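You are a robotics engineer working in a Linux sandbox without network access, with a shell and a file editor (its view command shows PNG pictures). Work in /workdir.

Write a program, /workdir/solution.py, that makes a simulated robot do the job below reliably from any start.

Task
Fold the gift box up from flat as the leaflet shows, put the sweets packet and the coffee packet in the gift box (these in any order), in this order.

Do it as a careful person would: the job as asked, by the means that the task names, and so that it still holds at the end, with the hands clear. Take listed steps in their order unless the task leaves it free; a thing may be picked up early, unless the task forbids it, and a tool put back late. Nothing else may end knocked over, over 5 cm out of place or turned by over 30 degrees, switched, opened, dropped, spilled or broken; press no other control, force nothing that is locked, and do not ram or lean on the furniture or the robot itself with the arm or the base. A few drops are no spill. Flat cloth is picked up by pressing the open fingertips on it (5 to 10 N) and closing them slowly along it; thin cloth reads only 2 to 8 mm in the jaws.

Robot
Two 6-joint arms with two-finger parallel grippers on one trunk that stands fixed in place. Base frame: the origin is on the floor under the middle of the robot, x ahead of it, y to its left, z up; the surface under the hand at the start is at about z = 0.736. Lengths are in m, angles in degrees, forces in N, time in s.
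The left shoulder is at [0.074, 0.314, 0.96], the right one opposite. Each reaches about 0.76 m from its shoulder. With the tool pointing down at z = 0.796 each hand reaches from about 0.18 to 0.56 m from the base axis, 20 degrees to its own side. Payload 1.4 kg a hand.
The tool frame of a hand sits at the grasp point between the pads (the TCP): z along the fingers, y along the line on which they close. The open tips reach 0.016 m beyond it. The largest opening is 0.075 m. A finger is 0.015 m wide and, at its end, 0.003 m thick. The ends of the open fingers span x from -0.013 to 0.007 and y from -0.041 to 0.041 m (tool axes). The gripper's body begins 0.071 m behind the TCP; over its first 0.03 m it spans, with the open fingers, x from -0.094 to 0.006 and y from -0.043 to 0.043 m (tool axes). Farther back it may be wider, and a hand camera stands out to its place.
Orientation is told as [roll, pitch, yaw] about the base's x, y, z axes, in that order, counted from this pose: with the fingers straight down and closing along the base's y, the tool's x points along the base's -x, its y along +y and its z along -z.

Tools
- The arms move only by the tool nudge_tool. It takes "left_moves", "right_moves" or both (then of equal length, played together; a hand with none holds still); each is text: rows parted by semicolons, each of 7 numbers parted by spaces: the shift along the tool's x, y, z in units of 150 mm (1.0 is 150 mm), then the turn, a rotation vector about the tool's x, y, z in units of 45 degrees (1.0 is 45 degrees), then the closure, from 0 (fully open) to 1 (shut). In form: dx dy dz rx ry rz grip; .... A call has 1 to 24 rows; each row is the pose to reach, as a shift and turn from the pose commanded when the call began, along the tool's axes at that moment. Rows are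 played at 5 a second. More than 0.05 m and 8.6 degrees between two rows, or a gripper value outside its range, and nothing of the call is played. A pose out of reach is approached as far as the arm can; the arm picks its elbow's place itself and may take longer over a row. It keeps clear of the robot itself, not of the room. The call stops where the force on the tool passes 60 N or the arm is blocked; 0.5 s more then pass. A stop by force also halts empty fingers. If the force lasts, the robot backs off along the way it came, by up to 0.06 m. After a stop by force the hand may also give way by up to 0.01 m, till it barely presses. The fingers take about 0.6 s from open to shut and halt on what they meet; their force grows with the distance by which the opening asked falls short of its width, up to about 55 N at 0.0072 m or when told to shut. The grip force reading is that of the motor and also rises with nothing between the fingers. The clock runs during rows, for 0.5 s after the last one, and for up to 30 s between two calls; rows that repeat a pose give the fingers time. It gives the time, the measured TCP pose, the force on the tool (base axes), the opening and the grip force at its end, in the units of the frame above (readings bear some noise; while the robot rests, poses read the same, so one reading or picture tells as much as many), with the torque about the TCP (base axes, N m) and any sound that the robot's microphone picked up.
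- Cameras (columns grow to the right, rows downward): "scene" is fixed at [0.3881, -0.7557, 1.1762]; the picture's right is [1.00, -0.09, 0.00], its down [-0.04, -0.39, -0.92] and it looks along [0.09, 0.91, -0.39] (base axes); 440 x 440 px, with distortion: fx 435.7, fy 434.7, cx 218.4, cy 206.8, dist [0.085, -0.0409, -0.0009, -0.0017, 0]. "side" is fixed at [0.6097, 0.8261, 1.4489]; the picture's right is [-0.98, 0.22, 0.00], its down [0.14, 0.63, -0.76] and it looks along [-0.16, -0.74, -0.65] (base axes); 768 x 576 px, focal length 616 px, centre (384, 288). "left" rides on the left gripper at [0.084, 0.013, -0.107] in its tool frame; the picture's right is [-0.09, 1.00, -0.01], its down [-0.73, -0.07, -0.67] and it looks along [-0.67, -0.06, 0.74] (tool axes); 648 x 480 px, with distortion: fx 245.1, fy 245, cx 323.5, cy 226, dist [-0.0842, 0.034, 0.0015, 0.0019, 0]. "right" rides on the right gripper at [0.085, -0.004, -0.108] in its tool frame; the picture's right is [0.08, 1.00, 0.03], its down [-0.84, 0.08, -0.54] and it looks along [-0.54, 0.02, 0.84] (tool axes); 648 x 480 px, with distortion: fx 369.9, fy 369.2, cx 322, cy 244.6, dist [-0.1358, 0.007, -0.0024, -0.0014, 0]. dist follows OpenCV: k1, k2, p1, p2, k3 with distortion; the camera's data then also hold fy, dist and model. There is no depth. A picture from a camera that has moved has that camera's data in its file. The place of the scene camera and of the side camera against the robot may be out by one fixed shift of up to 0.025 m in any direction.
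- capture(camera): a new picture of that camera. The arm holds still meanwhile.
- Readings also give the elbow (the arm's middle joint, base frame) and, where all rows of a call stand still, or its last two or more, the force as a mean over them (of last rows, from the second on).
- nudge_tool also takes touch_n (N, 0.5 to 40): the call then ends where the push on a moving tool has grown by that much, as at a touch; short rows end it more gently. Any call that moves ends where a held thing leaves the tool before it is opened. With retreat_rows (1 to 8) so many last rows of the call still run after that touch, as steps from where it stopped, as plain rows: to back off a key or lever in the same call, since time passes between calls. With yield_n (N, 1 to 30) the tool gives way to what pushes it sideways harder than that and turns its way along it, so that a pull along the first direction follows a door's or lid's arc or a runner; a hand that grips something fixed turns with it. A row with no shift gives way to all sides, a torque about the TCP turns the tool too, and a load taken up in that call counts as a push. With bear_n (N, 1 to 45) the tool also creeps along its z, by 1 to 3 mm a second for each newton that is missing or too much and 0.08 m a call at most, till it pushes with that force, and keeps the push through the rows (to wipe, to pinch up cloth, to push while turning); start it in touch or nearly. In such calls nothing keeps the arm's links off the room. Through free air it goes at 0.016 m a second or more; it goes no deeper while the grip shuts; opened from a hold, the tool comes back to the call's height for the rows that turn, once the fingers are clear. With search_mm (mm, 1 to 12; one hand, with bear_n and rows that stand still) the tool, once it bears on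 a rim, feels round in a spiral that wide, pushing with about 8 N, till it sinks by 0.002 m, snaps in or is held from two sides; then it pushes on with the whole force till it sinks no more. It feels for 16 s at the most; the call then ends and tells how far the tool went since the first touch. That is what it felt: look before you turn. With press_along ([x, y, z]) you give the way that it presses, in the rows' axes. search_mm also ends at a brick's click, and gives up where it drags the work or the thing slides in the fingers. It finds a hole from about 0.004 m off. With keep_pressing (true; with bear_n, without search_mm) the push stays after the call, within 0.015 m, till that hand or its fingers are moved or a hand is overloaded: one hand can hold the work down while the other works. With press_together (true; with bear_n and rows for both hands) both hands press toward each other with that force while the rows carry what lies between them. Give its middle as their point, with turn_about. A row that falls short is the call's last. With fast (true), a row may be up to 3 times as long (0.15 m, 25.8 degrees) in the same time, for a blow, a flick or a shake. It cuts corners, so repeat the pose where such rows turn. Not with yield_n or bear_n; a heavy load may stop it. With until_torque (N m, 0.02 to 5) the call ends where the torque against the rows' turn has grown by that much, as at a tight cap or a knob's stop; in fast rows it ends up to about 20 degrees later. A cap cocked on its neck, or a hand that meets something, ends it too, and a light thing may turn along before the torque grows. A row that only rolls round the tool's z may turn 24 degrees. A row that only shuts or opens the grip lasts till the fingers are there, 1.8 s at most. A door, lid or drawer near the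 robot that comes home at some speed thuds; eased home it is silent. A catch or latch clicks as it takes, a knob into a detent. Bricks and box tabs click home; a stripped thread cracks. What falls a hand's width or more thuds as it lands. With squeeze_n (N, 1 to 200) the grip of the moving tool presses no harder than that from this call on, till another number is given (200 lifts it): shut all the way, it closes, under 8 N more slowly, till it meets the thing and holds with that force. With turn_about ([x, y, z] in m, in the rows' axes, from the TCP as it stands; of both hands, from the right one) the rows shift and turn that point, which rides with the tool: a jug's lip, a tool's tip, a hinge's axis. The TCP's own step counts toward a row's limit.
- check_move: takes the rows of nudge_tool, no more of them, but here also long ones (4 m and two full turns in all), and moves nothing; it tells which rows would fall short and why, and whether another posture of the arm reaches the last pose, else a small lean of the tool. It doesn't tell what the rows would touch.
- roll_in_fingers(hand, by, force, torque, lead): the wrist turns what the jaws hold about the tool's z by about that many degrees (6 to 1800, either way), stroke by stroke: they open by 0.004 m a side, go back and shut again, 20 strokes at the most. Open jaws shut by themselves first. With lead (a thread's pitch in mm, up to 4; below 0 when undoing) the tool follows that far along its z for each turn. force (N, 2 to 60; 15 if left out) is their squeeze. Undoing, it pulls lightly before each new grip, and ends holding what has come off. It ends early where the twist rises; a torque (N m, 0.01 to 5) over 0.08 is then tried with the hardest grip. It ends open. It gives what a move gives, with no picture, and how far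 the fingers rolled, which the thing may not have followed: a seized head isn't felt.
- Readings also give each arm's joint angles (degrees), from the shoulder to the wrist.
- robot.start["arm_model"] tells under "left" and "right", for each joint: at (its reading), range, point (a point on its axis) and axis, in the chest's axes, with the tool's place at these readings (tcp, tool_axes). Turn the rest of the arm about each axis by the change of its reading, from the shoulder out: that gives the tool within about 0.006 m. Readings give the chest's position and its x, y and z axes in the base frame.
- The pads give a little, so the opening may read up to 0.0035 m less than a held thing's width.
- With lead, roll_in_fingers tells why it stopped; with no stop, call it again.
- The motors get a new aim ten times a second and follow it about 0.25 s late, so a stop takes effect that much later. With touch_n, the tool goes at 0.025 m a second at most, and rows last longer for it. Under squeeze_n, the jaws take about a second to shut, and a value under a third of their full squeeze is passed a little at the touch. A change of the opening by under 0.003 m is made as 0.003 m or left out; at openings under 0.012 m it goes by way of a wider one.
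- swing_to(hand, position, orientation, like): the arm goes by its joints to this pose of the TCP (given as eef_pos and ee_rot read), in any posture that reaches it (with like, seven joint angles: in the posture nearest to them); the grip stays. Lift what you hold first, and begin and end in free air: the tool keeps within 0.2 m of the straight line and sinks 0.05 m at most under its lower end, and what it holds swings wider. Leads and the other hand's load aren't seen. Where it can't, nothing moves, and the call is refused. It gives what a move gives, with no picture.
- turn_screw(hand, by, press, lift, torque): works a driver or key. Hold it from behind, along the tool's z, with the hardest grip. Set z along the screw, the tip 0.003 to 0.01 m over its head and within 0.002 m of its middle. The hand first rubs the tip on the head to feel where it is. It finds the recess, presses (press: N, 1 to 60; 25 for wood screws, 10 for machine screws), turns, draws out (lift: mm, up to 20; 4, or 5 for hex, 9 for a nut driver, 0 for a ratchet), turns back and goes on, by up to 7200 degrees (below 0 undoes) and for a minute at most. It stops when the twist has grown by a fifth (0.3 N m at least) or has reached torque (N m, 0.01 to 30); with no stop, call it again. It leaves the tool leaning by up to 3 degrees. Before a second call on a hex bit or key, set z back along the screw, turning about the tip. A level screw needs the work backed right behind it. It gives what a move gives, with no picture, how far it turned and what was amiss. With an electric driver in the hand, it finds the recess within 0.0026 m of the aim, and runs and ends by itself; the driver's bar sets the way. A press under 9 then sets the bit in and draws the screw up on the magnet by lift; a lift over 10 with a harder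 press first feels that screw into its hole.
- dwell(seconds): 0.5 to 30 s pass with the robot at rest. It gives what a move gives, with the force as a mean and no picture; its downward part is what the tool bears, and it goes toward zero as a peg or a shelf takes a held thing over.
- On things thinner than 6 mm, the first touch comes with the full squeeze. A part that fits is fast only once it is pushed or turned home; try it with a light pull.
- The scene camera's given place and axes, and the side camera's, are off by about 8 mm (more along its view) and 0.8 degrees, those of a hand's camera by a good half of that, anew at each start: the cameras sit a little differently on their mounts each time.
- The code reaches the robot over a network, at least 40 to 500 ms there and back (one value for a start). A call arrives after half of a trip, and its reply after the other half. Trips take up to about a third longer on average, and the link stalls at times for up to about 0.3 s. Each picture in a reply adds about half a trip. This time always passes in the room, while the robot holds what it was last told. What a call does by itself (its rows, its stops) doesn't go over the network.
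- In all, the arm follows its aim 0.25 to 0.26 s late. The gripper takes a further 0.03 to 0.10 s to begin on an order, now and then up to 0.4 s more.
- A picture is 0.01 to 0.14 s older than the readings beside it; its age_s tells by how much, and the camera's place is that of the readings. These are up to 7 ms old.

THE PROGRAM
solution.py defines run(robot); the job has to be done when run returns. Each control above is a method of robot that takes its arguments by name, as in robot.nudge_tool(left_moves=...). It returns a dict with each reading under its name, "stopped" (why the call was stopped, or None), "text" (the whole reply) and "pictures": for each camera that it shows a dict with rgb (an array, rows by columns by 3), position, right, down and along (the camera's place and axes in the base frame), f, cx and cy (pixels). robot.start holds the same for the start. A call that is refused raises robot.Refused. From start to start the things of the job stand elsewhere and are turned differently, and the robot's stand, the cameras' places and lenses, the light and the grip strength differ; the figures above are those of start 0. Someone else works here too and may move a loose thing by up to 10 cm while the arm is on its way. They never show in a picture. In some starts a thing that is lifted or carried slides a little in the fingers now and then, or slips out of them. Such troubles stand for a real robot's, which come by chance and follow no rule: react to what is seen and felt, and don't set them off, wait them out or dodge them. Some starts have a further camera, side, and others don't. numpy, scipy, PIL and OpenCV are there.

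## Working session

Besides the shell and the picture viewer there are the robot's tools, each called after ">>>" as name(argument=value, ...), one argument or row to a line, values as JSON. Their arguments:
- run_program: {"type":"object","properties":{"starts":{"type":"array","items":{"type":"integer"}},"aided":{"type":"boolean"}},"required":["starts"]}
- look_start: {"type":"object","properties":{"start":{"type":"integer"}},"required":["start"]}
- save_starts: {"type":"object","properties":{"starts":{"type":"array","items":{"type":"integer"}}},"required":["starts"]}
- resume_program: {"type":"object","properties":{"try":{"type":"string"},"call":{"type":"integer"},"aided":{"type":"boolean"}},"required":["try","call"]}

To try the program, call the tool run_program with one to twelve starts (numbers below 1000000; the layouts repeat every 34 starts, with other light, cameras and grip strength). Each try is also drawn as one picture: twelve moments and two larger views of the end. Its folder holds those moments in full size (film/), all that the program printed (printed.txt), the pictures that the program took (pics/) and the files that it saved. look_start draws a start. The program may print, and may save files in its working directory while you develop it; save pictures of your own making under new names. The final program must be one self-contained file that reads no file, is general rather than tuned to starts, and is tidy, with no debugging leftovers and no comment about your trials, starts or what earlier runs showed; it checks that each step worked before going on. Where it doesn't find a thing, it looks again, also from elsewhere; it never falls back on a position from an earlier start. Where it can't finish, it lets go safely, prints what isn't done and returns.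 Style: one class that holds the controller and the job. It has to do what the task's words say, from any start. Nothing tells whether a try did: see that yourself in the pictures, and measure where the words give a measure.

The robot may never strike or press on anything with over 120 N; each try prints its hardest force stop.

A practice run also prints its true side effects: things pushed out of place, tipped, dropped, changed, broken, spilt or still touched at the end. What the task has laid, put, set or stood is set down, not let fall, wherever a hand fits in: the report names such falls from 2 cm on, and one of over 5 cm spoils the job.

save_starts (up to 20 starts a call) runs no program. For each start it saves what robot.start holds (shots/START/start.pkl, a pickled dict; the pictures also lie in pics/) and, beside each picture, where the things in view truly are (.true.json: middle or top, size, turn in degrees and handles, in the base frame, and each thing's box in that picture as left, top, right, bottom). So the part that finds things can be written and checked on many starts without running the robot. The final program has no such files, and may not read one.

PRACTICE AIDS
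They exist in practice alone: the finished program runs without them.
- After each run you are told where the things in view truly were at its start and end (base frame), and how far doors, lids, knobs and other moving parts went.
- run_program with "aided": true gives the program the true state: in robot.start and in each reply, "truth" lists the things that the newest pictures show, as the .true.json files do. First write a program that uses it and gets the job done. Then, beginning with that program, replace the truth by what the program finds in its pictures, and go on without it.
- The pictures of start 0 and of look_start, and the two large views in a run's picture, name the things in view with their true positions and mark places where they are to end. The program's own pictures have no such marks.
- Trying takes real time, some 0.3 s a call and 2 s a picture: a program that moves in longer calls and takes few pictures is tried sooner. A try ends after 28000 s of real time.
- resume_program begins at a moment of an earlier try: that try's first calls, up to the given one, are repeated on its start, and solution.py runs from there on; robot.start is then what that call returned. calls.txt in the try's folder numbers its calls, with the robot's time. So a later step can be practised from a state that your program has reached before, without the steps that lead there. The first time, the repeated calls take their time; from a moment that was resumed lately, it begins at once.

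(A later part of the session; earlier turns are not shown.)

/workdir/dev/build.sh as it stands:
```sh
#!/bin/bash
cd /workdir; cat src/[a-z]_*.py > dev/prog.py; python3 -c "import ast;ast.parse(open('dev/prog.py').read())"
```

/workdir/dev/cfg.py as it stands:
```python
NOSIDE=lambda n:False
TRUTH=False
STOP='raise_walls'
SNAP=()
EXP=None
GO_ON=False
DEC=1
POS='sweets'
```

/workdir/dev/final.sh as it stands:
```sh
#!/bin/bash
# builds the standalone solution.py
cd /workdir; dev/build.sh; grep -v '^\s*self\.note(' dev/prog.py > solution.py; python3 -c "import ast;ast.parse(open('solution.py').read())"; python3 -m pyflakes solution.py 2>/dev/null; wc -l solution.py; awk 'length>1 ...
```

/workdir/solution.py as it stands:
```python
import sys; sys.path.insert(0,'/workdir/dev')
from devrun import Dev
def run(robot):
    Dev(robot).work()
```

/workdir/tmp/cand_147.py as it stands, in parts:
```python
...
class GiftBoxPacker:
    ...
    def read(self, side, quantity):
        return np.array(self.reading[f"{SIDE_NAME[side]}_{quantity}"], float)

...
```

```bash
cd /workdir && for d in runs/1[0-4]*; do [ -f $d/log.txt ] && grep -A1 '\[drawn\]' $d/log.txt | grep '^look' | sed -E 's/.* W\[([-0-9]+),([-0-9]+)\].*err.*/\1 \2/' ; done | tr ' ' '\n' | awk '$1>25' | sort -n | uniq -c | awk '{printf "%s:%s ",$2,$1}'; echo; cat src/d_setup.py
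```

```text
60:1 61:5 63:1 
    # ---------------------------------------------------------------- looking

    def free_sides(self):
        return [side for side in SIDES if not self.holder or self.holder[0] != side]

    def lookout(self, side, x, y, turn, distance=200):
        """The way point from which a hand's camera sees a spot of the table beside the fingers."""
        spot, in_view = np.array([x, y, self.table()]), np.array([47 - 0.36 * distance, 0, distance])
        return key(spot, self.leaning(side, turn, [spot], in_view), OPEN, point=in_view)

    def withdraw(self, goals):
        """Takes the hands up and to places in free air, and mends aims that have gone astray."""
        for side in goals:
            if carry(self.aim(side).pose, TIP)[2] < self.table() + 70:
                self.rise(side, 90)
        self.travel(goals)
        for side, goal in goals.items():
            if length(self.lag(side)) > 13:
                self.synchronise(side)
                self.move(side, goal, hold=1)

    def stand_aside(self, side):
        self.withdraw({side: self.lookout(side, 390, side * 260, across(side))})

    def take_views(self, turn=across, ahead=0, apart=110, distance=200):
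        """Brings the free hands' cameras to bear on the box and takes pictures with all cameras."""
        x, y = np.clip(self.place()[:2], (340, -120), (470, 120))
        self.withdraw({side: self.lookout(side, x + ahead, y + side * apart, turn(side), distance)
                       for side in self.free_sides()})
        self.views = [self.capture(name) for name in self.fixed_cameras + self.free_sides()]

    def look(self, **viewpoint):
        """Brings the estimate of the box up to date; failing that, searches more widely from elsewhere."""
        self.take_views(**viewpoint)
        if self.fit_box(0.68):
            return
        for ahead, enough in ((-40, 0.62), (40, 0.5)):
            self.take_views(lambda side: across(side, 10) if self.holder else facing(0, 10), ahead, 150)
            if self.fit_box(enough) if self.holder else self.fit_box(enough, 240, 88):
                return
            for crease in set(CREASES) - set(sum(self.doubts, ())):
                if self.angle(*crease) > 3:
                    self.doubt([crease], [self.angle(*crease)], range(0, 120, 4))
        raise RuntimeError("the box is not to be seen")

    def glance(self):
        """Checks, with the hands where they are, that the box still stands in its place."""
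        self.views = [self.capture(name) for name in (*self.fixed_cameras, *SIDES)]
        self.fit_box(0.55)

    def fit_box(self, enough, *search, **options):
        """Fits the estimate to the newest views, and takes that back if too few rims bear it out."""
        before = self.state.copy(), self.covariance.copy(), self.doubts
        if self.locate_box(*search, **options) > enough:
            if self.holder:
                self.anchor = (self.place() - carry(self.tool(self.holder[0]), TIP))[:2]
            return True
        self.state, self.covariance, self.doubts = before
        return False

    def calibrate(self):
        """Finds the blank, and learns from it how the cameras and the joint readings are off."""
        for side in SIDES:
            self.synchronise(side)
        self.assume("box", (420, 0, 0), (100, 100, 30))
        self.views = [self.view(name, self.robot.start["pictures"][name]) for name in self.fixed_cameras]
        for ahead, apart in ((0, 130), (-60, 200), (60, 200)):
            self.state[SLOT["box"]] = self.match_box(self.views, 260, 90)[0]
            self.take_views(lambda side: facing(0, 10), ahead, apart)
            if self.fit_box(0.55, aligning=True):
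                break
        else:
            raise RuntimeError("the flat box is not to be seen")
        self.look(turn=lambda side: facing(-side * 45, 28), ahead=50, apart=70, distance=130)
        self.look(turn=lambda side: rot(-side * 30 * X) @ facing(0), ahead=-40, apart=110, distance=140)
        self.look(turn=lambda side: facing(-side * 60), apart=130, distance=110)

    def find_packet(self, name, afresh=False):
        """Finds a packet in the newest views, or else by looking over the table, where fewer views will do."""
        lookouts = ((None, None, 0.28), (430, 290, 0.24), (300, 250, 0.2), (520, 200, 0.17), (220, 340, 0.12),
                    (400, 200, 0.12))
        for x, y, enough in lookouts[afresh:]:
            if x:
                turn = facing(0, self.grasp_pitch(x) - 10)
                self.withdraw({side: self.lookout(side, x, side * y, turn) for side in SIDES})
                self.views = [self.capture(camera) for camera in (*self.fixed_cameras, *SIDES)]
            places = [self.locate_packet(name, self.views, (410, side * 300, 0), 305) for side in SIDES]
            place, score = max(places, key=lambda found: found[1])
            on_end, end_score = self.locate_packet(name, self.views, place, 90, True)
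            upright = end_score / len(self.views) > max(score / len(self.views) + 0.2, 0.42)
            if upright or score > enough * len(self.views):
                self.packets[name], self.upright[name] = on_end if upright else place, upright
                return
        raise RuntimeError(f"the {name} packet is not to be seen")

    def seen_in_box(self, name):
        """Tells whether the hands' newest views show the top of a packet inside the folded box."""
        if len(self.locked) < 2:
            return False
        top = packet_points(name)[1::2] + CARD * Z
        place, score = self.match([view for view in self.views if view.name in SIDES], name, [top],
                                  self.place(), 90, 90, cell=2)
        x, y, _ = carry(inverse(self.on_table(self.place())), place)
        self.note(f"inbox {name} {score:.2f} {x:.0f} {y:.0f}", LEFT)
        if score < 0.38 or abs(x) > WALL_CREASE - 15 or abs(y) > END_CREASE - 20:
            return False
        self.packets[name] = place
        return True

    def cover_in_jaws(self, name, side):
        """How well a hand's camera shows the held packet's colour where it was gripped."""
        view = self.capture(side)
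        pixels = project(view, self.carried @ self.arms[side].camera, [packet_points(name, count=9)])
        return sample(view.colours[name], pixels).mean()

    def look_round(self):
        """Brings the box and both packets up to date."""
        self.look()
        self.packed = set(filter(self.seen_in_box, PACKETS))
        for name in PACKETS:
            if name not in self.packed:
                self.find_packet(name)

    def note_table_edge(self):
        """Where no edge shows, the table reaches almost as near to the robot as the things that lie on it."""
        corners = carry(self.on_table(self.place()), np.vstack([panel.corners for panel in PANELS.values()]))
        resting = np.vstack([corners, *self.packets.values()])
        nearest = np.min(resting[:, 0] + 0.18 * np.abs(resting[:, 1]))
        clearness, x, slope = self.locate_table_edge(230, max(250, nearest + 80))
        self.table_edge = x + 60 * abs(slope) + 3 if clearness > 0.27 else nearest + 30

    # ---------------------------------------------------------------- making room

    def drag(self, side, start, end, press=0):
        """Brings the shut fingertips down at one place and draws them to another."""
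        turn = self.leaning(side, facing(-side * 60, 15), [start, start + 55 * Z, end])
        self.withdraw({side: key(end + 80 * Z, turn, 0)})
        self.move(side, key(start + 55 * Z, turn), free=True)
        self.move(side, key(start, turn), key(start, turn, force=-press * Z), key(end, turn, force=-press * Z),
                  step=10, hold=1)
        self.note("dragged", side)
        self.move(side, key(end - self.lag(side), turn), key(end + 10 * unit(start - end) + 20 * Z, turn))

    def shift_blank(self):
        """Slides the blank toward its station by a press on its middle or, if the fingers slip, by an edge."""
        before = self.place()
        side = LEFT if before[1] > 0 else RIGHT
        self.stand_aside(-side)
        goal = self.station(side * max(60, self.sideways()))
        start, end = (carry(self.on_table(place), CARD * Z) for place in (before, goal))
        self.drag(side, start, end + 30 * unit(end - start), press=10)
        self.state[SLOT["box"][:2]] = (before + goal)[:2] / 2
        self.look()
        if length(self.place() - before) < 15:
            behind = np.copysign(1, (start - end) @ rot(before[2] * Z) @ X)
            stroke = (behind * 85, side * 195, 0), (-behind * 15, side * 185, 0)
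            self.stand_aside(-side)
            self.drag(side, *carry(self.on_table(self.place()), stroke), press=6)
            self.look()

    def station(self, y=0, reserve=70):
        """The place at which the box is worked on: within easy reach, its floor on the table."""
        return np.array([np.clip(self.table_edge + reserve, 390, 380 + reserve), y, 0])

    def sideways(self):
        """The farther out the box has to stay, the nearer it is drawn to the hand that raises a wall."""
        return 50 + 1.7 * (self.station()[0] - 390)

    def clear_of_work(self):
        """How far to the side a packet must keep from the middle to be out of the hands' way."""
        return max(315, 255 + self.sideways())

    def distance_aside(self, name, place):
        """How far a packet's nearest corner lies to the side of a place."""
        corners = packet_points(name, self.upright[name])
        return np.abs(carry(inverse(self.on_table(place)) @ self.on_table(self.packets[name]), corners)[:, 1]).min()

    def put_aside(self, name, side):
        """Sets the held packet down out of the hands' way and within easy reach."""
        start = self.packets[name]
        spot = np.array([max(390, self.table_edge + 130), side * (self.clear_of_work() + 53), 0])
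        corner = np.array([spot[0], *start[1:]] if start[0] > spot[0] else [start[0] + 25, spot[1], start[2]])
        self.bring(name, side, [(start, 10), (corner, 10), (spot, 10)])
        self.set_down(name, side, spot, 0)
        self.look_under_hand(name, side)

    # ---------------------------------------------------------------- the packets

    @staticmethod
    def grasp_pitch(x):
        """Close to the robot's stand, the hand has to lean the other way to keep its camera clear of it."""
        return np.interp(x, (215, 345), (-20, 20))

    def grasp(self, name, side):
        """A way point with the jaws astride a packet, if the hand reaches one; turns its place to match.

        A packet that lies partly under the robot's stand is taken by its outer end.
        """
        place = self.packets[name]
        bearing = np.arctan2(*(place - self.arms[side].points[0])[1::-1]) / RAD
        place[2] = (place[2] - bearing + 90) % 180 - 90 + bearing
        outward = np.clip(218 - place[0], 0, 34) * cos(place[2])
        spot = carry(self.on_table(place), (outward, 0, 9 + self.upright[name] * UPRIGHT_GRIP))
        for pitch in self.grasp_pitch(place[0]) + (0, -10, -20, 10):
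            way_point = key(spot, facing(place[2], pitch), OPEN)
            if self.reaches(side, way_point, raised(way_point, 80)):
                return way_point
        return None

    @staticmethod
    def hovering(grasp, height):
        """A way point over a grasp, far enough out for the hand's camera to see past the robot's stand."""
        return changed(grasp, pose=pose((max(0, 250 - grasp.pose[0, 3]), 0, height)) @ grasp.pose)

    def pull_nearer(self, name, side):
        """Hooks the shut fingers behind a packet and draws it toward the shoulder."""
        place = self.packets[name]
        way = (self.arms[side].points[0] - place) * (1, 1, 0)
        depth = np.abs(rot(-place[2] * Z) @ unit(way)) @ PACKETS[name] / 2
        behind = np.r_[place[:2], self.table() + 14] - unit(way) * (depth + 18)
        self.drag(side, behind, behind + unit(way) * (length(way) - 420))

    def look_under_hand(self, name, side):
        """Finds a packet anew with the camera of the hand over it; tells how far it was from its place."""
        self.state[SLOT["play", side]] = 0
        before = self.packets[name]
        self.packets[name], score = self.locate_packet(name, [self.capture(side)], before, 40, self.upright[name])
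        if score < 0.28:
            self.find_packet(name, afresh=True)
            return np.inf
        return length((self.packets[name] - before)[:2])

    def close_gently(self, name, side):
        """Shuts the jaws on a packet until they hold it firmly enough, or it begins to give.

        Even a small order moves them by a whole stride, which can crush a light carton. So they
        feel their way: they open again after each such stride, and end a millimetre narrower each time.
        """
        narrowest, reopening, stride, touch = 1.12 * PACKETS[name][1], 2 * JAW_STRIDE - 1, JAW_STRIDE, 0
        for _ in range(300):
            before = self.width(side)
            if before < narrowest + 1.5 or abs(stride) < 0.2:
                change = max(JAW_STRIDE, round(narrowest + reopening - before))
            else:
                change = -np.clip(before - narrowest - 0.9, 1.1, JAW_STRIDE)
            if all(self.creep_jaws(side, before + change) > (1 if touch else 2) for _ in range(2)):
                touch = max(touch, self.width(side))
                if self.squeeze(side) > self.firmness[name] or self.width(side) < touch - 1.2:
                    return
            elif self.width(side) < touch - 1.2:
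                touch = 0
            self.note("stride", side)
            narrowest, stride = min(narrowest, self.width(side)), before - self.width(side)
            if change < -1.9:
                reopening = JAW_STRIDE if stride > JAW_STRIDE + 0.5 else 2 * JAW_STRIDE - 1
            if narrowest < 0.8 * min(PACKETS[name]):
                break
        raise RuntimeError(f"the {name} packet is not in the jaws")

    def pick_up(self, name):
        """Takes hold of a packet, and tells with which hand."""
        for looks in range(7):
            side = LEFT if self.packets[name][1] > 0 else RIGHT
            grasp = self.grasp(name, side)
            self.stand_aside(-side)
            if not grasp:
                if looks:
                    self.pull_nearer(name, side)
                self.find_packet(name, afresh=True)
                continue
            self.withdraw({side: self.lookout(side, 400, self.packets[name][1], facing(0, 10))})
            self.travel({side: self.hovering(grasp, 65)})
            if self.look_under_hand(name, side) < 15 and self.grasp(name, side):
                break
        else:
            raise RuntimeError(f"the {name} packet cannot be reached")
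        grasp = self.grasp(name, side)
        self.travel({side: raised(grasp, 55)})
        self.move(side, raised(grasp, 36), free=True)
        self.move(side, raised(grasp, 10), step=8, hold=1)
        self.note('lowered', side)
        if self.lag(side)[2] < -7:
            raise RuntimeError(f"a finger came down on the {name} packet")
        self.move(side, grasp, step=8)
        self.close_gently(name, side)
        self.note("gripped", side)
        self.carried = inverse(self.on_table(self.packets[name])) @ grasp.pose
        if self.upright[name]:
            self.carried[2, 3] -= UPRIGHT_GRIP
            self.lay_flat(name, side, UPRIGHT_GRIP + 12)
            raise RuntimeError(f"the {name} packet had to be laid flat first")
        return side

    def bring(self, name, side, stops, **options):
        """Carries the held packet through places, each at its height over the table."""
        self.move(side, *(self.aim(side, pose=pose(height * Z) @ self.on_table(place) @ self.carried)
                          for place, height in stops), **options)
        self.packets[name] = np.array(stops[-1][0], float)
        self.note("brought", side)
        if self.squeeze(side) < 0.8:
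            self.firmness[name] = FIRMER_GRIP
            raise RuntimeError(f"the {name} packet has slipped out")

    def set_down(self, name, side, place, height):
        """Lowers the held packet and lets go of it; if it has tipped in the jaws, it is first rocked flat."""
        self.bring(name, side, [(place, height - 4)], step=5, hold=1)
        if self.lag(side)[2] < -11:
            along = 14 * rot(place[2] * Z) @ X
            self.bring(name, side, [(place + way * along, height - 4) for way in (1, -1, 1, 0)], step=5, hold=1)
        self.note("set down", side)
        self.carried = None
        self.grip(side, min(OPEN, self.width(side) + 16))
        self.rise(side, 75)
        self.grip(side, OPEN)

    def lay_flat(self, name, side, height):
        """Draws a packet that hangs by one end slantwise down, so that it trails on the table until it lies flat."""
        spot = self.station(side * (self.clear_of_work() + 53))
        self.bring(name, side, [(self.packets[name], height), (spot + 130 * X, height)])
        self.bring(name, side, [(spot, 0)], step=6)
        self.set_down(name, side, spot, 0)

    def side_of_box(self, name):
        return LEFT if carry(inverse(self.on_table(self.place())), self.packets[name])[1] > 0 else RIGHT

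    def replace_box(self, side, detour):
        """Takes the folded box back to its station; a detour to one side pushes away what lies against it there."""
        self.hold(side, NEAR if self.place()[0] > self.station()[0] - 35 else FAR, detour)
        self.release()
        self.look_round()

    def pack(self, name):
        """Lays a packet across the free half of the box, or aside if the hand leans too far to fit in."""
        half = -self.side_of_box(*self.packed) if self.packed else self.side_of_box(name)
        crowded = self.distance_aside(name, self.place()) < END_CREASE + 38
        if crowded or length(self.place() - self.station()) > 60:
            self.replace_box(half, crowded * self.side_of_box(name) * 80)
            return
        side = self.pick_up(name)
        if self.grasp_pitch(self.packets[name][0]) < 10:
            self.put_aside(name, side)
            return

        def along_box(y):
            return np.r_[carry(self.on_table(self.place()), y * Y)[:2], self.place()[2]]

        self.glance()
        beside, clear, gripped = along_box(side * 190), WALL_HEIGHT + 32, self.cover_in_jaws(name, side)
        self.bring(name, side, [(np.r_[beside[0], self.packets[name][1:]], 10), (beside, 10), (beside, clear)])
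        self.note(f"cover {gripped:.2f} {self.cover_in_jaws(name, side):.2f}", side)
        if self.cover_in_jaws(name, side) < gripped - 0.33:
            self.lay_flat(name, side, clear - 10)
            raise RuntimeError(f"the {name} packet has tipped in the jaws")
        self.bring(name, side, [(along_box(half * 45), clear)], free=True)
        self.glance()
        self.bring(name, side, [(along_box(half * 45), clear), (along_box(half * 45), 12)], step=12)
        self.set_down(name, side, along_box(half * 45), CARD)
        self.look_round()
```

```bash
cd /workdir && ls runs/*/log.txt | wc -l; for f in runs/*/log.txt; do r=$(grep -A3 '\[drawn\]' $f | grep '^look' | sed -E 's/^[^W]* W\[([-0-9]+),([-0-9]+)\].*/\1,\2/' | tr '\n' ' '); [ -n "$r" ] && echo -n "$(basename $(dirname $f) | sed 's/_start/:/') $r; "; done; echo; df -h . | tail -1
```

```text
183
048:0 1,61 58,59 ; 048:24 61,0 60,45 ; 048:5 0,58 61,57 ; 052:0 0,60 59,59 ; 052:19 60,0 59,61 ; 052:31 60,0 60,62 ; 052:5 0,61 61,60 ; 056:57 60,0 59,60 ; 056:60 61,0 61,62 ; 056:62 -1,62 60,61 ; 056:63 0,61 59,60 ; 056:64 61,0 60,47 ; 057:36 0,61 60,61 ; 057:41 59,0 59,60 ; 057:55 60,0 60,61 ; 057:60 61,0 61,62 ; 057:62 0,61 61,60 ; 057:63 0,61 60,60 ; 059:59 0,60 62,60 ; 063:1 0,61 61,60 ; 063:10 0,61 61,60 ; 063:11 0,62 59,61 ; 063:12 0,61 59,60 ; 063:13 60,0 60,60 ; 065:14 0,64 59,63 ; 065:15 0,60 59,60 ; 065:16 59,0 58,62 ; 065:18 0,62 59,61 ; 065:35 0,61 60,59 ; 065:43 63,0 62,60 ; 066:20 59,0 59,60 ; 066:27 60,0 59,60 ; 066:32 60,0 60,62 ; 066:33 0,61 58,61 ; 066:53 60,0 59,61 ; 073:22 0,63 ; 075:22 0,63 ; 076:22 0,63 60,62 ; 079:22 0,63 56,63 ; 083:22 0,63 ; 084:22 0,63 ; 089:12 0,61 59,61 ; 089:13 60,0 60,61 ; 089:14 9,63 58,62 ; 089:22 0,63 60,63 ; 090:13 60,0 60,60 ; 090:14 0,63 58,63 ; 090:20 60,0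 59,61 ; 090:22 0,63 61,63 ; 090:41 59,0 59,60 ; 132:159 61,0 61,61 ; 132:163 61,0 60,63 ; 148:196 0,61 ; 
/dev/vda        252G   18G   64G  23% /
```

```bash
cd /workdir && sed -i "s/^STOP=.*/STOP=None/" dev/cfg.py; dev/final.sh; diff solution.py tmp/cand_147.py; cp solution.py tmp/cand_149.py; python -c "import ast;ast.parse(open('solution.py').read())"; wc -l solution.py; ls runs | sed 's/.*start//' | sort -n | uniq | awk '$1>=200' | tr '\n' ' '
```

```text
1644 solution.py
1402,1403c1402
<             under_edge = WALL_HEIGHT * cos(angle) + 7, WALL_HEIGHT * sin(angle) - 14
<             x, z = under_edge if angle < 90 else (47 * cos(angle), 47 * sin(angle))
---
>             x, z = (WALL_HEIGHT * cos(angle) + 7, 44) if angle < 90 else (47 * cos(angle), 47 * sin(angle))
1644 solution.py
200 201 202 203 214 223 
```

>>> run_program(
  starts=[204,205,206,207,208,209,210,211,212,213,215,230],
)

```text
start 204: the program ran to its end; ended at 1085 s after 650 calls; force stops 0; side effects: none; picture: runs/149_start204/film.png
truly, at the start (base frame, m): gift box middle [0.516, 0.12, 0.737], turned 108.0 degrees; sweets packet middle [0.522, 0.42, 0.752], turned -14.0 degrees; gift box inside top [0.512, 0.119, 0.739], turned 108.0 degrees; coffee packet middle [0.474, -0.263, 0.752], turned -168.0 degrees; gift box left back ear middle [0.468, -0.038, 0.737], turned to 0.0 degrees (shut 90.0, open 0.0); gift box back wall middle [0.425, 0.09, 0.737], turned to 0.0 degrees (shut 90.0, open 0.0); gift box left outer wall middle [0.559, -0.011, 0.737], turned to 0.0 degrees (shut 90.0, open 0.0); gift box left wall top middle [0.569, -0.042, 0.737], turned to 0.0 degrees (shut 90.0, open 0.0); gift box left inner wall middle [0.579, -0.072, 0.737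], turned to 0.0 degrees (shut 90.0, open 0.0); gift box right back ear middle [0.384, 0.218, 0.737], turned to 0.0 degrees (shut 90.0, open 0.0); gift box right inner wall middle [0.453, 0.311, 0.737], turned to 0.0 degrees (shut 90.0, open 0.0); gift box left front ear middle [0.648, 0.021, 0.737], turned to 0.0 degrees (shut 90.0, open 0.0); gift box right outer wall middle [0.473, 0.25, 0.737], turned to 0.0 degrees (shut 90.0, open 0.0); gift box right wall top middle [0.463, 0.281, 0.737], turned to 0.0 degrees (shut 90.0, open 0.0); gift box front wall middle [0.607, 0.15, 0.737], turned to 0.0 degrees (shut 90.0, open 0.0)
truly, at the end (base frame, m): gift box middle [0.416, -0.008, 0.737], turned 88.0 degrees; sweets packet middle [0.414, 0.041, 0.755], turned -3.0 degrees; coffee packet middle [0.411, -0.052, 0.755], turned 178.0 degrees; gift box left wall top middle [0.412, -0.114, 0.795], turned to 91.3 degrees (shut 90.0, open 0.0); gift box right wall top middle [0.421, 0.097, 0.796], turned to 88.8 degrees (shut 90.0, open 0.0); gift box left outer wall middle [0.412, -0.117, 0.767], turned to 89.5 degrees (shut 90.0, open 0.0); gift box right outer wall middle [0.421, 0.1, 0.767], turned to 89.5 degrees (shut 90.0, open 0.0); gift box left inner wall middle [0.412, -0.11, 0.767], turned to 88.0 degrees (shut 90.0, open 0.0); gift box right inner wall middle [0.421, 0.093, 0.767], turned to 90.5 degrees (shut 90.0, open 0.0); gift box left front ear middle [0.449, -0.115, 0.766], turned to 89.6 degrees (shut 90.0, open 0.0); gift box left back ear middle [0.375, -0.112, 0.766], turned to 89.6 degrees (shut 90.0, open 0.0); gift box right back ear middle [0.384, 0.098, 0.766], turned to 89.6 degrees (shut 90.0, open 0.0); gift box right front ear middle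 [0.458, 0.095, 0.766], turned to 89.6 degrees (shut 90.0, open 0.0); gift box front wall middle [0.483, -0.011, 0.767], turned to 89.2 degrees (shut 90.0, open 0.0); gift box back wall middle [0.35, -0.006, 0.767], turned to 89.5 degrees (shut 90.0, open 0.0); leaflet middle [0.797, 0.012, 0.869], turned -77.0 degrees
truly, parts that move: gift box left back ear turns from 90 (shut) to 0 (open) degrees: 0 at the start, -24.7 to 150.5 on the way, 89.6 at the end; gift box back wall turns from 90 (shut) to 0 (open) degrees: 0 at the start, 0 to 147.3 on the way, 89.5 at the end; gift box left outer wall turns from 90 (shut) to 0 (open) degrees: 0 at the start, 0 to 90.4 on the way, 89.5 at the end; gift box left wall top turns from 90 (shut) to 0 (open) degrees: 0 at the start, 0 to 98.6 on the way, 91.3 at the end; gift box left inner wall turns from 90 (shut) to 0 (open) degrees: 0 at the start, 0 to 106.2 on the way, 88 at the end; gift box right back ear turns from 90 (shut) to 0 (open) degrees: 0 at the start, -24.7 to 145.7 on the way, 89.6 at the end; gift box right inner wall turns from 90 (shut) to 0 (open) degrees: 0 at the start, 0 to 106.7 on the way, 90.5 at the end; gift box left front ear turns from 90 (shut) to 0 (open) degrees: 0 at the start, 0 to 155.4 on the way, 89.6 at the end
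The box is folded and both packets are in it.

start 205: the program ran to its end; ended at 862 s after 598 calls; force stops 0; side effects: none; picture: runs/149_start205/film.png
truly, at the start (base frame, m): gift box middle [0.428, 0.153, 0.742], turned -74.0 degrees; sweets packet middle [0.223, 0.39, 0.757], turned -158.0 degrees; gift box inside top [0.431, 0.155, 0.744], turned -74.0 degrees; coffee packet middle [0.407, -0.134, 0.759], turned -11.0 degrees; gift box left inner wall middle [0.371, 0.347, 0.742], turned to 0.0 degrees (shut 90.0, open 0.0); gift box left wall top middle [0.38, 0.316, 0.742], turned to 0.0 degrees (shut 90.0, open 0.0); gift box left front ear middle [0.299, 0.256, 0.742], turned to 0.0 degrees (shut 90.0, open 0.0); gift box left outer wall middle [0.389, 0.285, 0.742], turned to 0.0 degrees (shut 90.0, open 0.0); gift box left back ear middle [0.48, 0.309, 0.742], turned to 0.0 degrees (shut 90.0, open 0.0); gift box front wall middle [0.336, 0.127, 0.742], turned to 0.0 degrees (shut 90.0, open 0.0); gift box back wall middle [0.519, 0.18, 0.742], turned to 0.0 degrees (shut 90.0, open 0.0); gift box right front ear middle [0.375, -0.002, 0.742], turned to 0.0 degrees (shut 90.0, open 0.0); gift box right outer wall middle [0.466, 0.021, 0.742], turned to 0.0 degrees (shut 90.0, open 0.0); gift box right back ear middle [0.556, 0.051, 0.742], turned to 0.0 degrees (shut 90.0, open 0.0); gift box right wall top middle [0.475, -0.01, 0.742], turned to 0.0 degrees (shut 90.0, open 0.0)
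truly, at the end (base frame, m): gift box middle [0.388, 0.004, 0.742], turned -92.0 degrees; sweets packet middle [0.385, 0.051, 0.76], turned 178.0 degrees; gift box inside top [0.392, 0.004, 0.744], turned -92.0 degrees; coffee packet middle [0.381, -0.04, 0.762], turned -3.0 degrees; gift box right wall top middle [0.384, -0.101, 0.8], turned to 91.3 degrees (shut 90.0, open 0.0); gift box left wall top middle [0.392, 0.109, 0.8], turned to 90.8 degrees (shut 90.0, open 0.0); gift box right outer wall middle [0.384, -0.105, 0.772], turned to 89.5 degrees (shut 90.0, open 0.0); gift box left outer wall middle [0.392, 0.112, 0.772], turned to 89.5 degrees (shut 90.0, open 0.0); gift box right inner wall middle [0.384, -0.097, 0.772], turned to 88.0 degrees (shut 90.0, open 0.0); gift box left inner wall middle [0.392, 0.105, 0.772], turned to 88.5 degrees (shut 90.0, open 0.0); gift box right back ear middle [0.421, -0.103, 0.77], turned to 89.6 degrees (shut 90.0, open 0.0); gift box left front ear middle [0.355, 0.11, 0.77], turned to 89.6 degrees (shut 90.0, open 0.0); gift box right front ear middle [0.347, -0.1, 0.77], turned to 89.6 degrees (shut 90.0, open 0.0); gift box left back ear middle [0.429, 0.108, 0.77], turned to 89.6 degrees (shut 90.0, open 0.0); gift box back wall middle [0.455, 0.001, 0.771], turned to 89.2 degrees (shut 90.0, open 0.0); gift box front wall middle [0.321, 0.007, 0.771], turned to 89.5 degrees (shut 90.0, open 0.0)
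truly, parts that move: gift box left inner wall turns from 90 (shut) to 0 (open) degrees: 0 at the start, 0 to 108.1 on the way, 88.5 at the end; gift box left wall top turns from 90 (shut) to 0 (open) degrees: 0 at the start, 0 to 99.5 on the way, 90.8 at the end; gift box left front ear turns from 90 (shut) to 0 (open) degrees: 0 at the start, -19.7 to 146.2 on the way, 89.6 at the end; gift box left outer wall turns from 90 (shut) to 0 (open) degrees: 0 at the start, 0 to 90.2 on the way, 89.5 at the end; gift box left back ear turns from 90 (shut) to 0 (open) degrees: 0 at the start, 0 to 159.6 on the way, 89.6 at the end; gift box front wall turns from 90 (shut) to 0 (open) degrees: 0 at the start, 0 to 145.8 on the way, 89.5 at the end; gift box back wall turns from 90 (shut) to 0 (open) degrees: 0 at the start, 0 to 113.1 on the way, 89.2 at the end; gift box right front ear turns from 90 (shut) to 0 (open) degrees: 0 at the start, -19.7 to 148.8 on the way, 89.6 at the end
The box is folded and both packets are in it.

start 206: the program ran to its end; ended at 915 s after 584 calls; force stops 0; side effects: none; picture: runs/149_start206/film.png
truly, at the start (base frame, m): gift box middle [0.471, -0.083, 0.737], turned -72.0 degrees; sweets packet middle [0.425, 0.223, 0.752], turned 111.0 degrees; gift box inside top [0.475, -0.081, 0.739], turned -72.0 degrees; coffee packet middle [0.516, -0.419, 0.752], turned -49.0 degrees; gift box left front ear middle [0.34, 0.017, 0.737], turned to 0.0 degrees (shut 90.0, open 0.0); gift box left inner wall middle [0.41, 0.11, 0.737], turned to 0.0 degrees (shut 90.0, open 0.0); gift box left wall top middle [0.419, 0.079, 0.737], turned to 0.0 degrees (shut 90.0, open 0.0); gift box left outer wall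 middle [0.429, 0.049, 0.737], turned to 0.0 degrees (shut 90.0, open 0.0); gift box front wall middle [0.38, -0.112, 0.737], turned to 0.0 degrees (shut 90.0, open 0.0); gift box left back ear middle [0.52, 0.074, 0.737], turned to 0.0 degrees (shut 90.0, open 0.0); gift box back wall middle [0.562, -0.053, 0.737], turned to 0.0 degrees (shut 90.0, open 0.0); gift box right front ear middle [0.422, -0.239, 0.737], turned to 0.0 degrees (shut 90.0, open 0.0); gift box right outer wall middle [0.513, -0.214, 0.737], turned to 0.0 degrees (shut 90.0, open 0.0); gift box right wall top middle [0.522, -0.244, 0.737], turned to 0.0 degrees (shut 90.0, open 0.0); gift box right inner wall middle [0.532, -0.275, 0.737], turned to 0.0 degrees (shut 90.0, open 0.0)
truly, at the end (base frame, m): gift box middle [0.413, -0.007, 0.737], turned -92.0 degrees; sweets packet middle [0.414, 0.041, 0.755], turned 177.0 degrees; gift box inside top [0.417, -0.007, 0.739], turned -92.0 degrees; coffee packet middle [0.409, -0.052, 0.755], turned -2.0 degrees; gift box left wall top middle [0.417, 0.098, 0.795], turned to 85.5 degrees (shut 90.0, open 0.0); gift box right wall top middle [0.409, -0.112, 0.795], turned to 93.5 degrees (shut 90.0, open 0.0); gift box right outer wall middle [0.409, -0.115, 0.766], turned to 89.5 degrees (shut 90.0, open 0.0); gift box left outer wall middle [0.417, 0.102, 0.766], turned to 89.5 degrees (shut 90.0, open 0.0); gift box left inner wall middle [0.417, 0.095, 0.767], turned to 93.8 degrees (shut 90.0, open 0.0); gift box right inner wall middle [0.409, -0.108, 0.766], turned to 85.8 degrees (shut 90.0, open 0.0); gift box right back ear middle [0.446, -0.113, 0.765], turned to 89.6 degrees (shut 90.0, open 0.0); gift box left front ear middle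 [0.38, 0.1, 0.765], turned to 89.6 degrees (shut 90.0, open 0.0); gift box left back ear middle [0.454, 0.097, 0.765], turned to 89.6 degrees (shut 90.0, open 0.0); gift box right front ear middle [0.372, -0.11, 0.765], turned to 89.6 degrees (shut 90.0, open 0.0); gift box back wall middle [0.48, -0.009, 0.766], turned to 89.3 degrees (shut 90.0, open 0.0); gift box front wall middle [0.346, -0.004, 0.766], turned to 89.4 degrees (shut 90.0, open 0.0)
truly, parts that move: gift box left front ear turns from 90 (shut) to 0 (open) degrees: 0 at the start, -27.8 to 143.7 on the way, 89.6 at the end; gift box left inner wall turns from 90 (shut) to 0 (open) degrees: 0 at the start, 0 to 109 on the way, 93.8 at the end; gift box left wall top turns from 90 (shut) to 0 (open) degrees: 0 at the start, 0 to 98.8 on the way, 85.5 at the end; gift box left outer wall turns from 90 (shut) to 0 (open) degrees: 0 at the start, 0 to 90.2 on the way, 89.5 at the end; gift box front wall turns from 90 (shut) to 0 (open) degrees: 0 at the start, -0.1 to 148.5 on the way, 89.4 at the end; gift box left back ear turns from 90 (shut) to 0 (open) degrees: 0 at the start, 0 to 158.8 on the way, 89.6 at the end; gift box back wall turns from 90 (shut) to 0 (open) degrees: 0 at the start, 0 to 113.3 on the way, 89.3 at the end; gift box right front ear turns from 90 (shut) to 0 (open) degrees: 0 at the start, -27.8 to 151.8 on the way, 89.6 at the end
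Setback with folding the far right ear: the wall is not in the jaws
Setback with folding the far right ear: the wall is not in the jaws
Setback with folding the far right ear: the wall is not in the jaws
The box is folded and both packets are in it.

start 207: the program ran to its end; ended at 846 s after 611 calls; force stops 0; side effects: none; picture: runs/149_start207/film.png
truly, at the start (base frame, m): gift box middle [0.464, 0.124, 0.74], turned -50.0 degrees; sweets packet middle [0.427, 0.441, 0.753], turned 149.0 degrees; gift box inside top [0.467, 0.127, 0.741], turned -50.0 degrees; coffee packet middle [0.51, -0.266, 0.756], turned 34.0 degrees; gift box left inner wall middle [0.334, 0.278, 0.74], turned to 0.0 degrees (shut 90.0, open 0.0); gift box left wall top middle [0.354, 0.254, 0.74], turned to 0.0 degrees (shut 90.0, open 0.0); gift box left back ear middle [0.449, 0.288, 0.74], turned to 0.0 degrees (shut 90.0, open 0.0); gift box left outer wall middle [0.375, 0.229, 0.74], turned to 0.0 degrees (shut 90.0, open 0.0); gift box left front ear middle [0.305, 0.166, 0.74], turned to 0.0 degrees (shut 90.0, open 0.0)
truly, at the end (base frame, m): gift box middle [0.407, -0.005, 0.74], turned -88.0 degrees; sweets packet middle [0.402, 0.041, 0.756], turned -177.0 degrees; gift box inside top [0.411, -0.005, 0.741], turned -88.0 degrees; coffee packet middle [0.41, -0.05, 0.759], turned 2.0 degrees; gift box right wall top middle [0.411, -0.11, 0.798], turned to 82.6 degrees (shut 90.0, open 0.0); gift box left wall top middle [0.404, 0.1, 0.798], turned to 91.9 degrees (shut 90.0, open 0.0); gift box right outer wall middle [0.411, -0.113, 0.769], turned to 89.6 degrees (shut 90.0, open 0.0); gift box left outer wall middle [0.404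, 0.103, 0.769], turned to 89.5 degrees (shut 90.0, open 0.0); gift box right inner wall middle [0.411, -0.106, 0.77], turned to 96.6 degrees (shut 90.0, open 0.0); gift box right front ear middle [0.374, -0.111, 0.768], turned to 89.6 degrees (shut 90.0, open 0.0); gift box left inner wall middle [0.404, 0.096, 0.769], turned to 87.4 degrees (shut 90.0, open 0.0); gift box left back ear middle [0.441, 0.101, 0.768], turned to 89.6 degrees (shut 90.0, open 0.0); gift box right back ear middle [0.448, -0.109, 0.768], turned to 89.6 degrees (shut 90.0, open 0.0); gift box left front ear middle [0.367, 0.099, 0.768], turned to 89.6 degrees (shut 90.0, open 0.0); gift box front wall middle [0.34, -0.007, 0.769], turned to 89.4 degrees (shut 90.0, open 0.0); gift box back wall middle [0.474, -0.003, 0.769], turned to 89.3 degrees (shut 90.0, open 0.0)
truly, parts that move: gift box left inner wall turns from 90 (shut) to 0 (open) degrees: 0 at the start, 0 to 104.8 on the way, 87.4 at the end; gift box left wall top turns from 90 (shut) to 0 (open) degrees: 0 at the start, 0 to 99.7 on the way, 91.9 at the end; gift box left back ear turns from 90 (shut) to 0 (open) degrees: 0 at the start, 0 to 162 on the way, 89.6 at the end; gift box left outer wall turns from 90 (shut) to 0 (open) degrees: 0 at the start, 0 to 90.4 on the way, 89.5 at the end; gift box left front ear turns from 90 (shut) to 0 (open) degrees: 0 at the start, -16.3 to 145.8 on the way, 89.6 at the end; gift box front wall turns from 90 (shut) to 0 (open) degrees: 0 at the start, 0 to 144.7 on the way, 89.4 at the end; gift box right front ear turns from 90 (shut) to 0 (open) degrees: 0 at the start, -16.3 to 146.3 on the way, 89.6 at the end; gift box back wall turns from 90 (shut) to 0 (open) degrees: 0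 at the start, 0 to 112.5 on the way, 89.3 at the end
The box is folded and both packets are in it.

start 208: the program ran to its end; ended at 973 s after 662 calls; force stops 0; side effects: none; picture: runs/149_start208/film.png
truly, at the start (base frame, m): gift box middle [0.407, -0.094, 0.732], turned -87.0 degrees; sweets packet middle [0.253, 0.223, 0.745], turned -95.0 degrees; gift box inside top [0.411, -0.094, 0.734], turned -87.0 degrees; coffee packet middle [0.424, -0.394, 0.749], turned 28.0 degrees; gift box left front ear middle [0.306, 0.036, 0.732], turned to 0.0 degrees (shut 90.0, open 0.0); gift box left outer wall middle [0.4, 0.044, 0.732], turned to 0.0 degrees (shut 90.0, open 0.0); gift box left wall top middle [0.398, 0.076, 0.732], turned to 0.0 degrees (shut 90.0, open 0.0); gift box left inner wall middle [0.397, 0.108, 0.732], turned to 0.0 degrees (shut 90.0, open 0.0); gift box front wall middle [0.311, -0.099, 0.732], turned to 0.0 degrees (shut 90.0, open 0.0); gift box right front ear middle [0.319, -0.233, 0.732], turned to 0.0 degrees (shut 90.0, open 0.0); gift box right wall top middle [0.415, -0.263, 0.732], turned to 0.0 degrees (shut 90.0, open 0.0); gift box right outer wall middle [0.414, -0.231, 0.732], turned to 0.0 degrees (shut 90.0, open 0.0); gift box right inner wall middle [0.417, -0.295, 0.732], turned to 0.0 degrees (shut 90.0, open 0.0); gift box left back ear middle [0.494, 0.045, 0.732], turned to 0.0 degrees (shut 90.0, open 0.0); gift box back wall middle [0.502, -0.089, 0.732], turned to 0.0 degrees (shut 90.0, open 0.0); gift box right back ear middle [0.508, -0.224, 0.732], turned to 0.0 degrees (shut 90.0, open 0.0)
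truly, at the end (base frame, m): gift box middle [0.386, -0.003, 0.732], turned -92.0 degrees; sweets packet middle [0.385, 0.044, 0.748], turned -2.0 degrees; gift box inside top [0.39, -0.003, 0.734], turned -92.0 degrees; coffee packet middle [0.377, -0.051, 0.752], turned -2.0 degrees; gift box right wall top middle [0.381, -0.108, 0.79], turned to 91.3 degrees (shut 90.0, open 0.0); gift box left wall top middle [0.39, 0.102, 0.79], turned to 87.1 degrees (shut 90.0, open 0.0); gift box right outer wall middle [0.381, -0.112, 0.761], turned to 89.5 degrees (shut 90.0, open 0.0); gift box left outer wall middle [0.39, 0.105, 0.761], turned to 89.5 degrees (shut 90.0, open 0.0); gift box right inner wall middle [0.381, -0.105, 0.762], turned to 87.9 degrees (shut 90.0, open 0.0); gift box left inner wall middle [0.39, 0.098, 0.762], turned to 92.2 degrees (shut 90.0, open 0.0); gift box right back ear middle [0.418, -0.11, 0.76], turned to 89.6 degrees (shut 90.0, open 0.0); gift box left front ear middle [0.353, 0.103, 0.76], turned to 89.6 degrees (shut 90.0, open 0.0); gift box right front ear middle [0.344, -0.107, 0.76], turned to 89.6 degrees (shut 90.0, open 0.0); gift box left back ear middle [0.427, 0.1, 0.76], turned to 89.6 degrees (shut 90.0, open 0.0); gift box back wall middle [0.452, -0.006, 0.761], turned to 89.2 degrees (shut 90.0, open 0.0); gift box front wall middle [0.319, -0.001, 0.761], turned to 89.4 degrees (shut 90.0, open 0.0)
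truly, parts that move: gift box left front ear turns from 90 (shut) to 0 (open) degrees: 0 at the start, -25 to 144.6 on the way, 89.6 at the end; gift box left outer wall turns from 90 (shut) to 0 (open) degrees: 0 at the start, 0 to 90.4 on the way, 89.5 at the end; gift box left wall top turns from 90 (shut) to 0 (open) degrees: 0 at the start, 0 to 99.4 on the way, 87.1 at the end; gift box left inner wall turns from 90 (shut) to 0 (open) degrees: 0 at the start, 0 to 105.6 on the way, 92.2 at the end; gift box front wall turns from 90 (shut) to 0 (open) degrees: 0 at the start, 0 to 147.2 on the way, 89.4 at the end; gift box right front ear turns from 90 (shut) to 0 (open) degrees: 0 at the start, -25 to 149.4 on the way, 89.6 at the end; gift box right wall top turns from 90 (shut) to 0 (open) degrees: 0 at the start, 0 to 99.2 on the way, 91.3 at the end; gift box right outer wall turns from 90 (shut) to 0 (open) degrees: 0 at the start, 0 to 90.5 on the way, 89.5 at the end
Setback with packing the packets: the sweets packet has slipped out
The box is folded and both packets are in it.

start 209: the program ran to its end; ended at 1244 s after 757 calls; force stops 0; side effects: none; picture: runs/149_start209/film.png
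truly, at the start (base frame, m): gift box middle [0.516, -0.186, 0.737], turned 104.0 degrees; sweets packet middle [0.505, 0.144, 0.75], turned -60.0 degrees; gift box inside top [0.512, -0.187, 0.739], turned 104.0 degrees; coffee packet middle [0.339, -0.445, 0.754], turned -178.0 degrees; gift box left back ear middle [0.457, -0.339, 0.737], turned to 0.0 degrees (shut 90.0, open 0.0); gift box left inner wall middle [0.565, -0.381, 0.737], turned to 0.0 degrees (shut 90.0, open 0.0); gift box left wall top middle [0.557, -0.35, 0.737], turned to 0.0 degrees (shut 90.0, open 0.0)
truly, at the end (base frame, m): gift box middle [0.393, -0.006, 0.737], turned 88.0 degrees; sweets packet middle [0.394, 0.04, 0.753], turned -4.0 degrees; gift box inside top [0.39, -0.006, 0.739], turned 88.0 degrees; coffee packet middle [0.386, -0.05, 0.757], turned 177.0 degrees; gift box left wall top middle [0.389, -0.111, 0.796], turned to 88.0 degrees (shut 90.0, open 0.0); gift box right wall top middle [0.398, 0.099, 0.795], turned to 90.2 degrees (shut 90.0, open 0.0); gift box left outer wall middle [0.389, -0.114, 0.767], turned to 89.5 degrees (shut 90.0, open 0.0); gift box right outer wall middle [0.398, 0.102, 0.767], turned to 89.5 degrees (shut 90.0, open 0.0); gift box left inner wall middle [0.389, -0.107, 0.767], turned to 91.3 degrees (shut 90.0, open 0.0); gift box left front ear middle [0.426, -0.113, 0.766], turned to 89.6 degrees (shut 90.0, open 0.0); gift box right inner wall middle [0.398, 0.095, 0.767], turned to 89.1 degrees (shut 90.0, open 0.0); gift box left back ear middle [0.352, -0.109, 0.765], turned to 89.6 degrees (shut 90.0, open 0.0); gift box right front ear middle [0.435, 0.097, 0.766], turned to 89.6 degrees (shut 90.0, open 0.0); gift box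 front wall middle [0.46, -0.009, 0.767], turned to 89.2 degrees (shut 90.0, open 0.0); gift box back wall middle [0.327, -0.003, 0.767], turned to 89.4 degrees (shut 90.0, open 0.0); leaflet middle [0.78, -0.379, 0.869], turned -99.0 degrees
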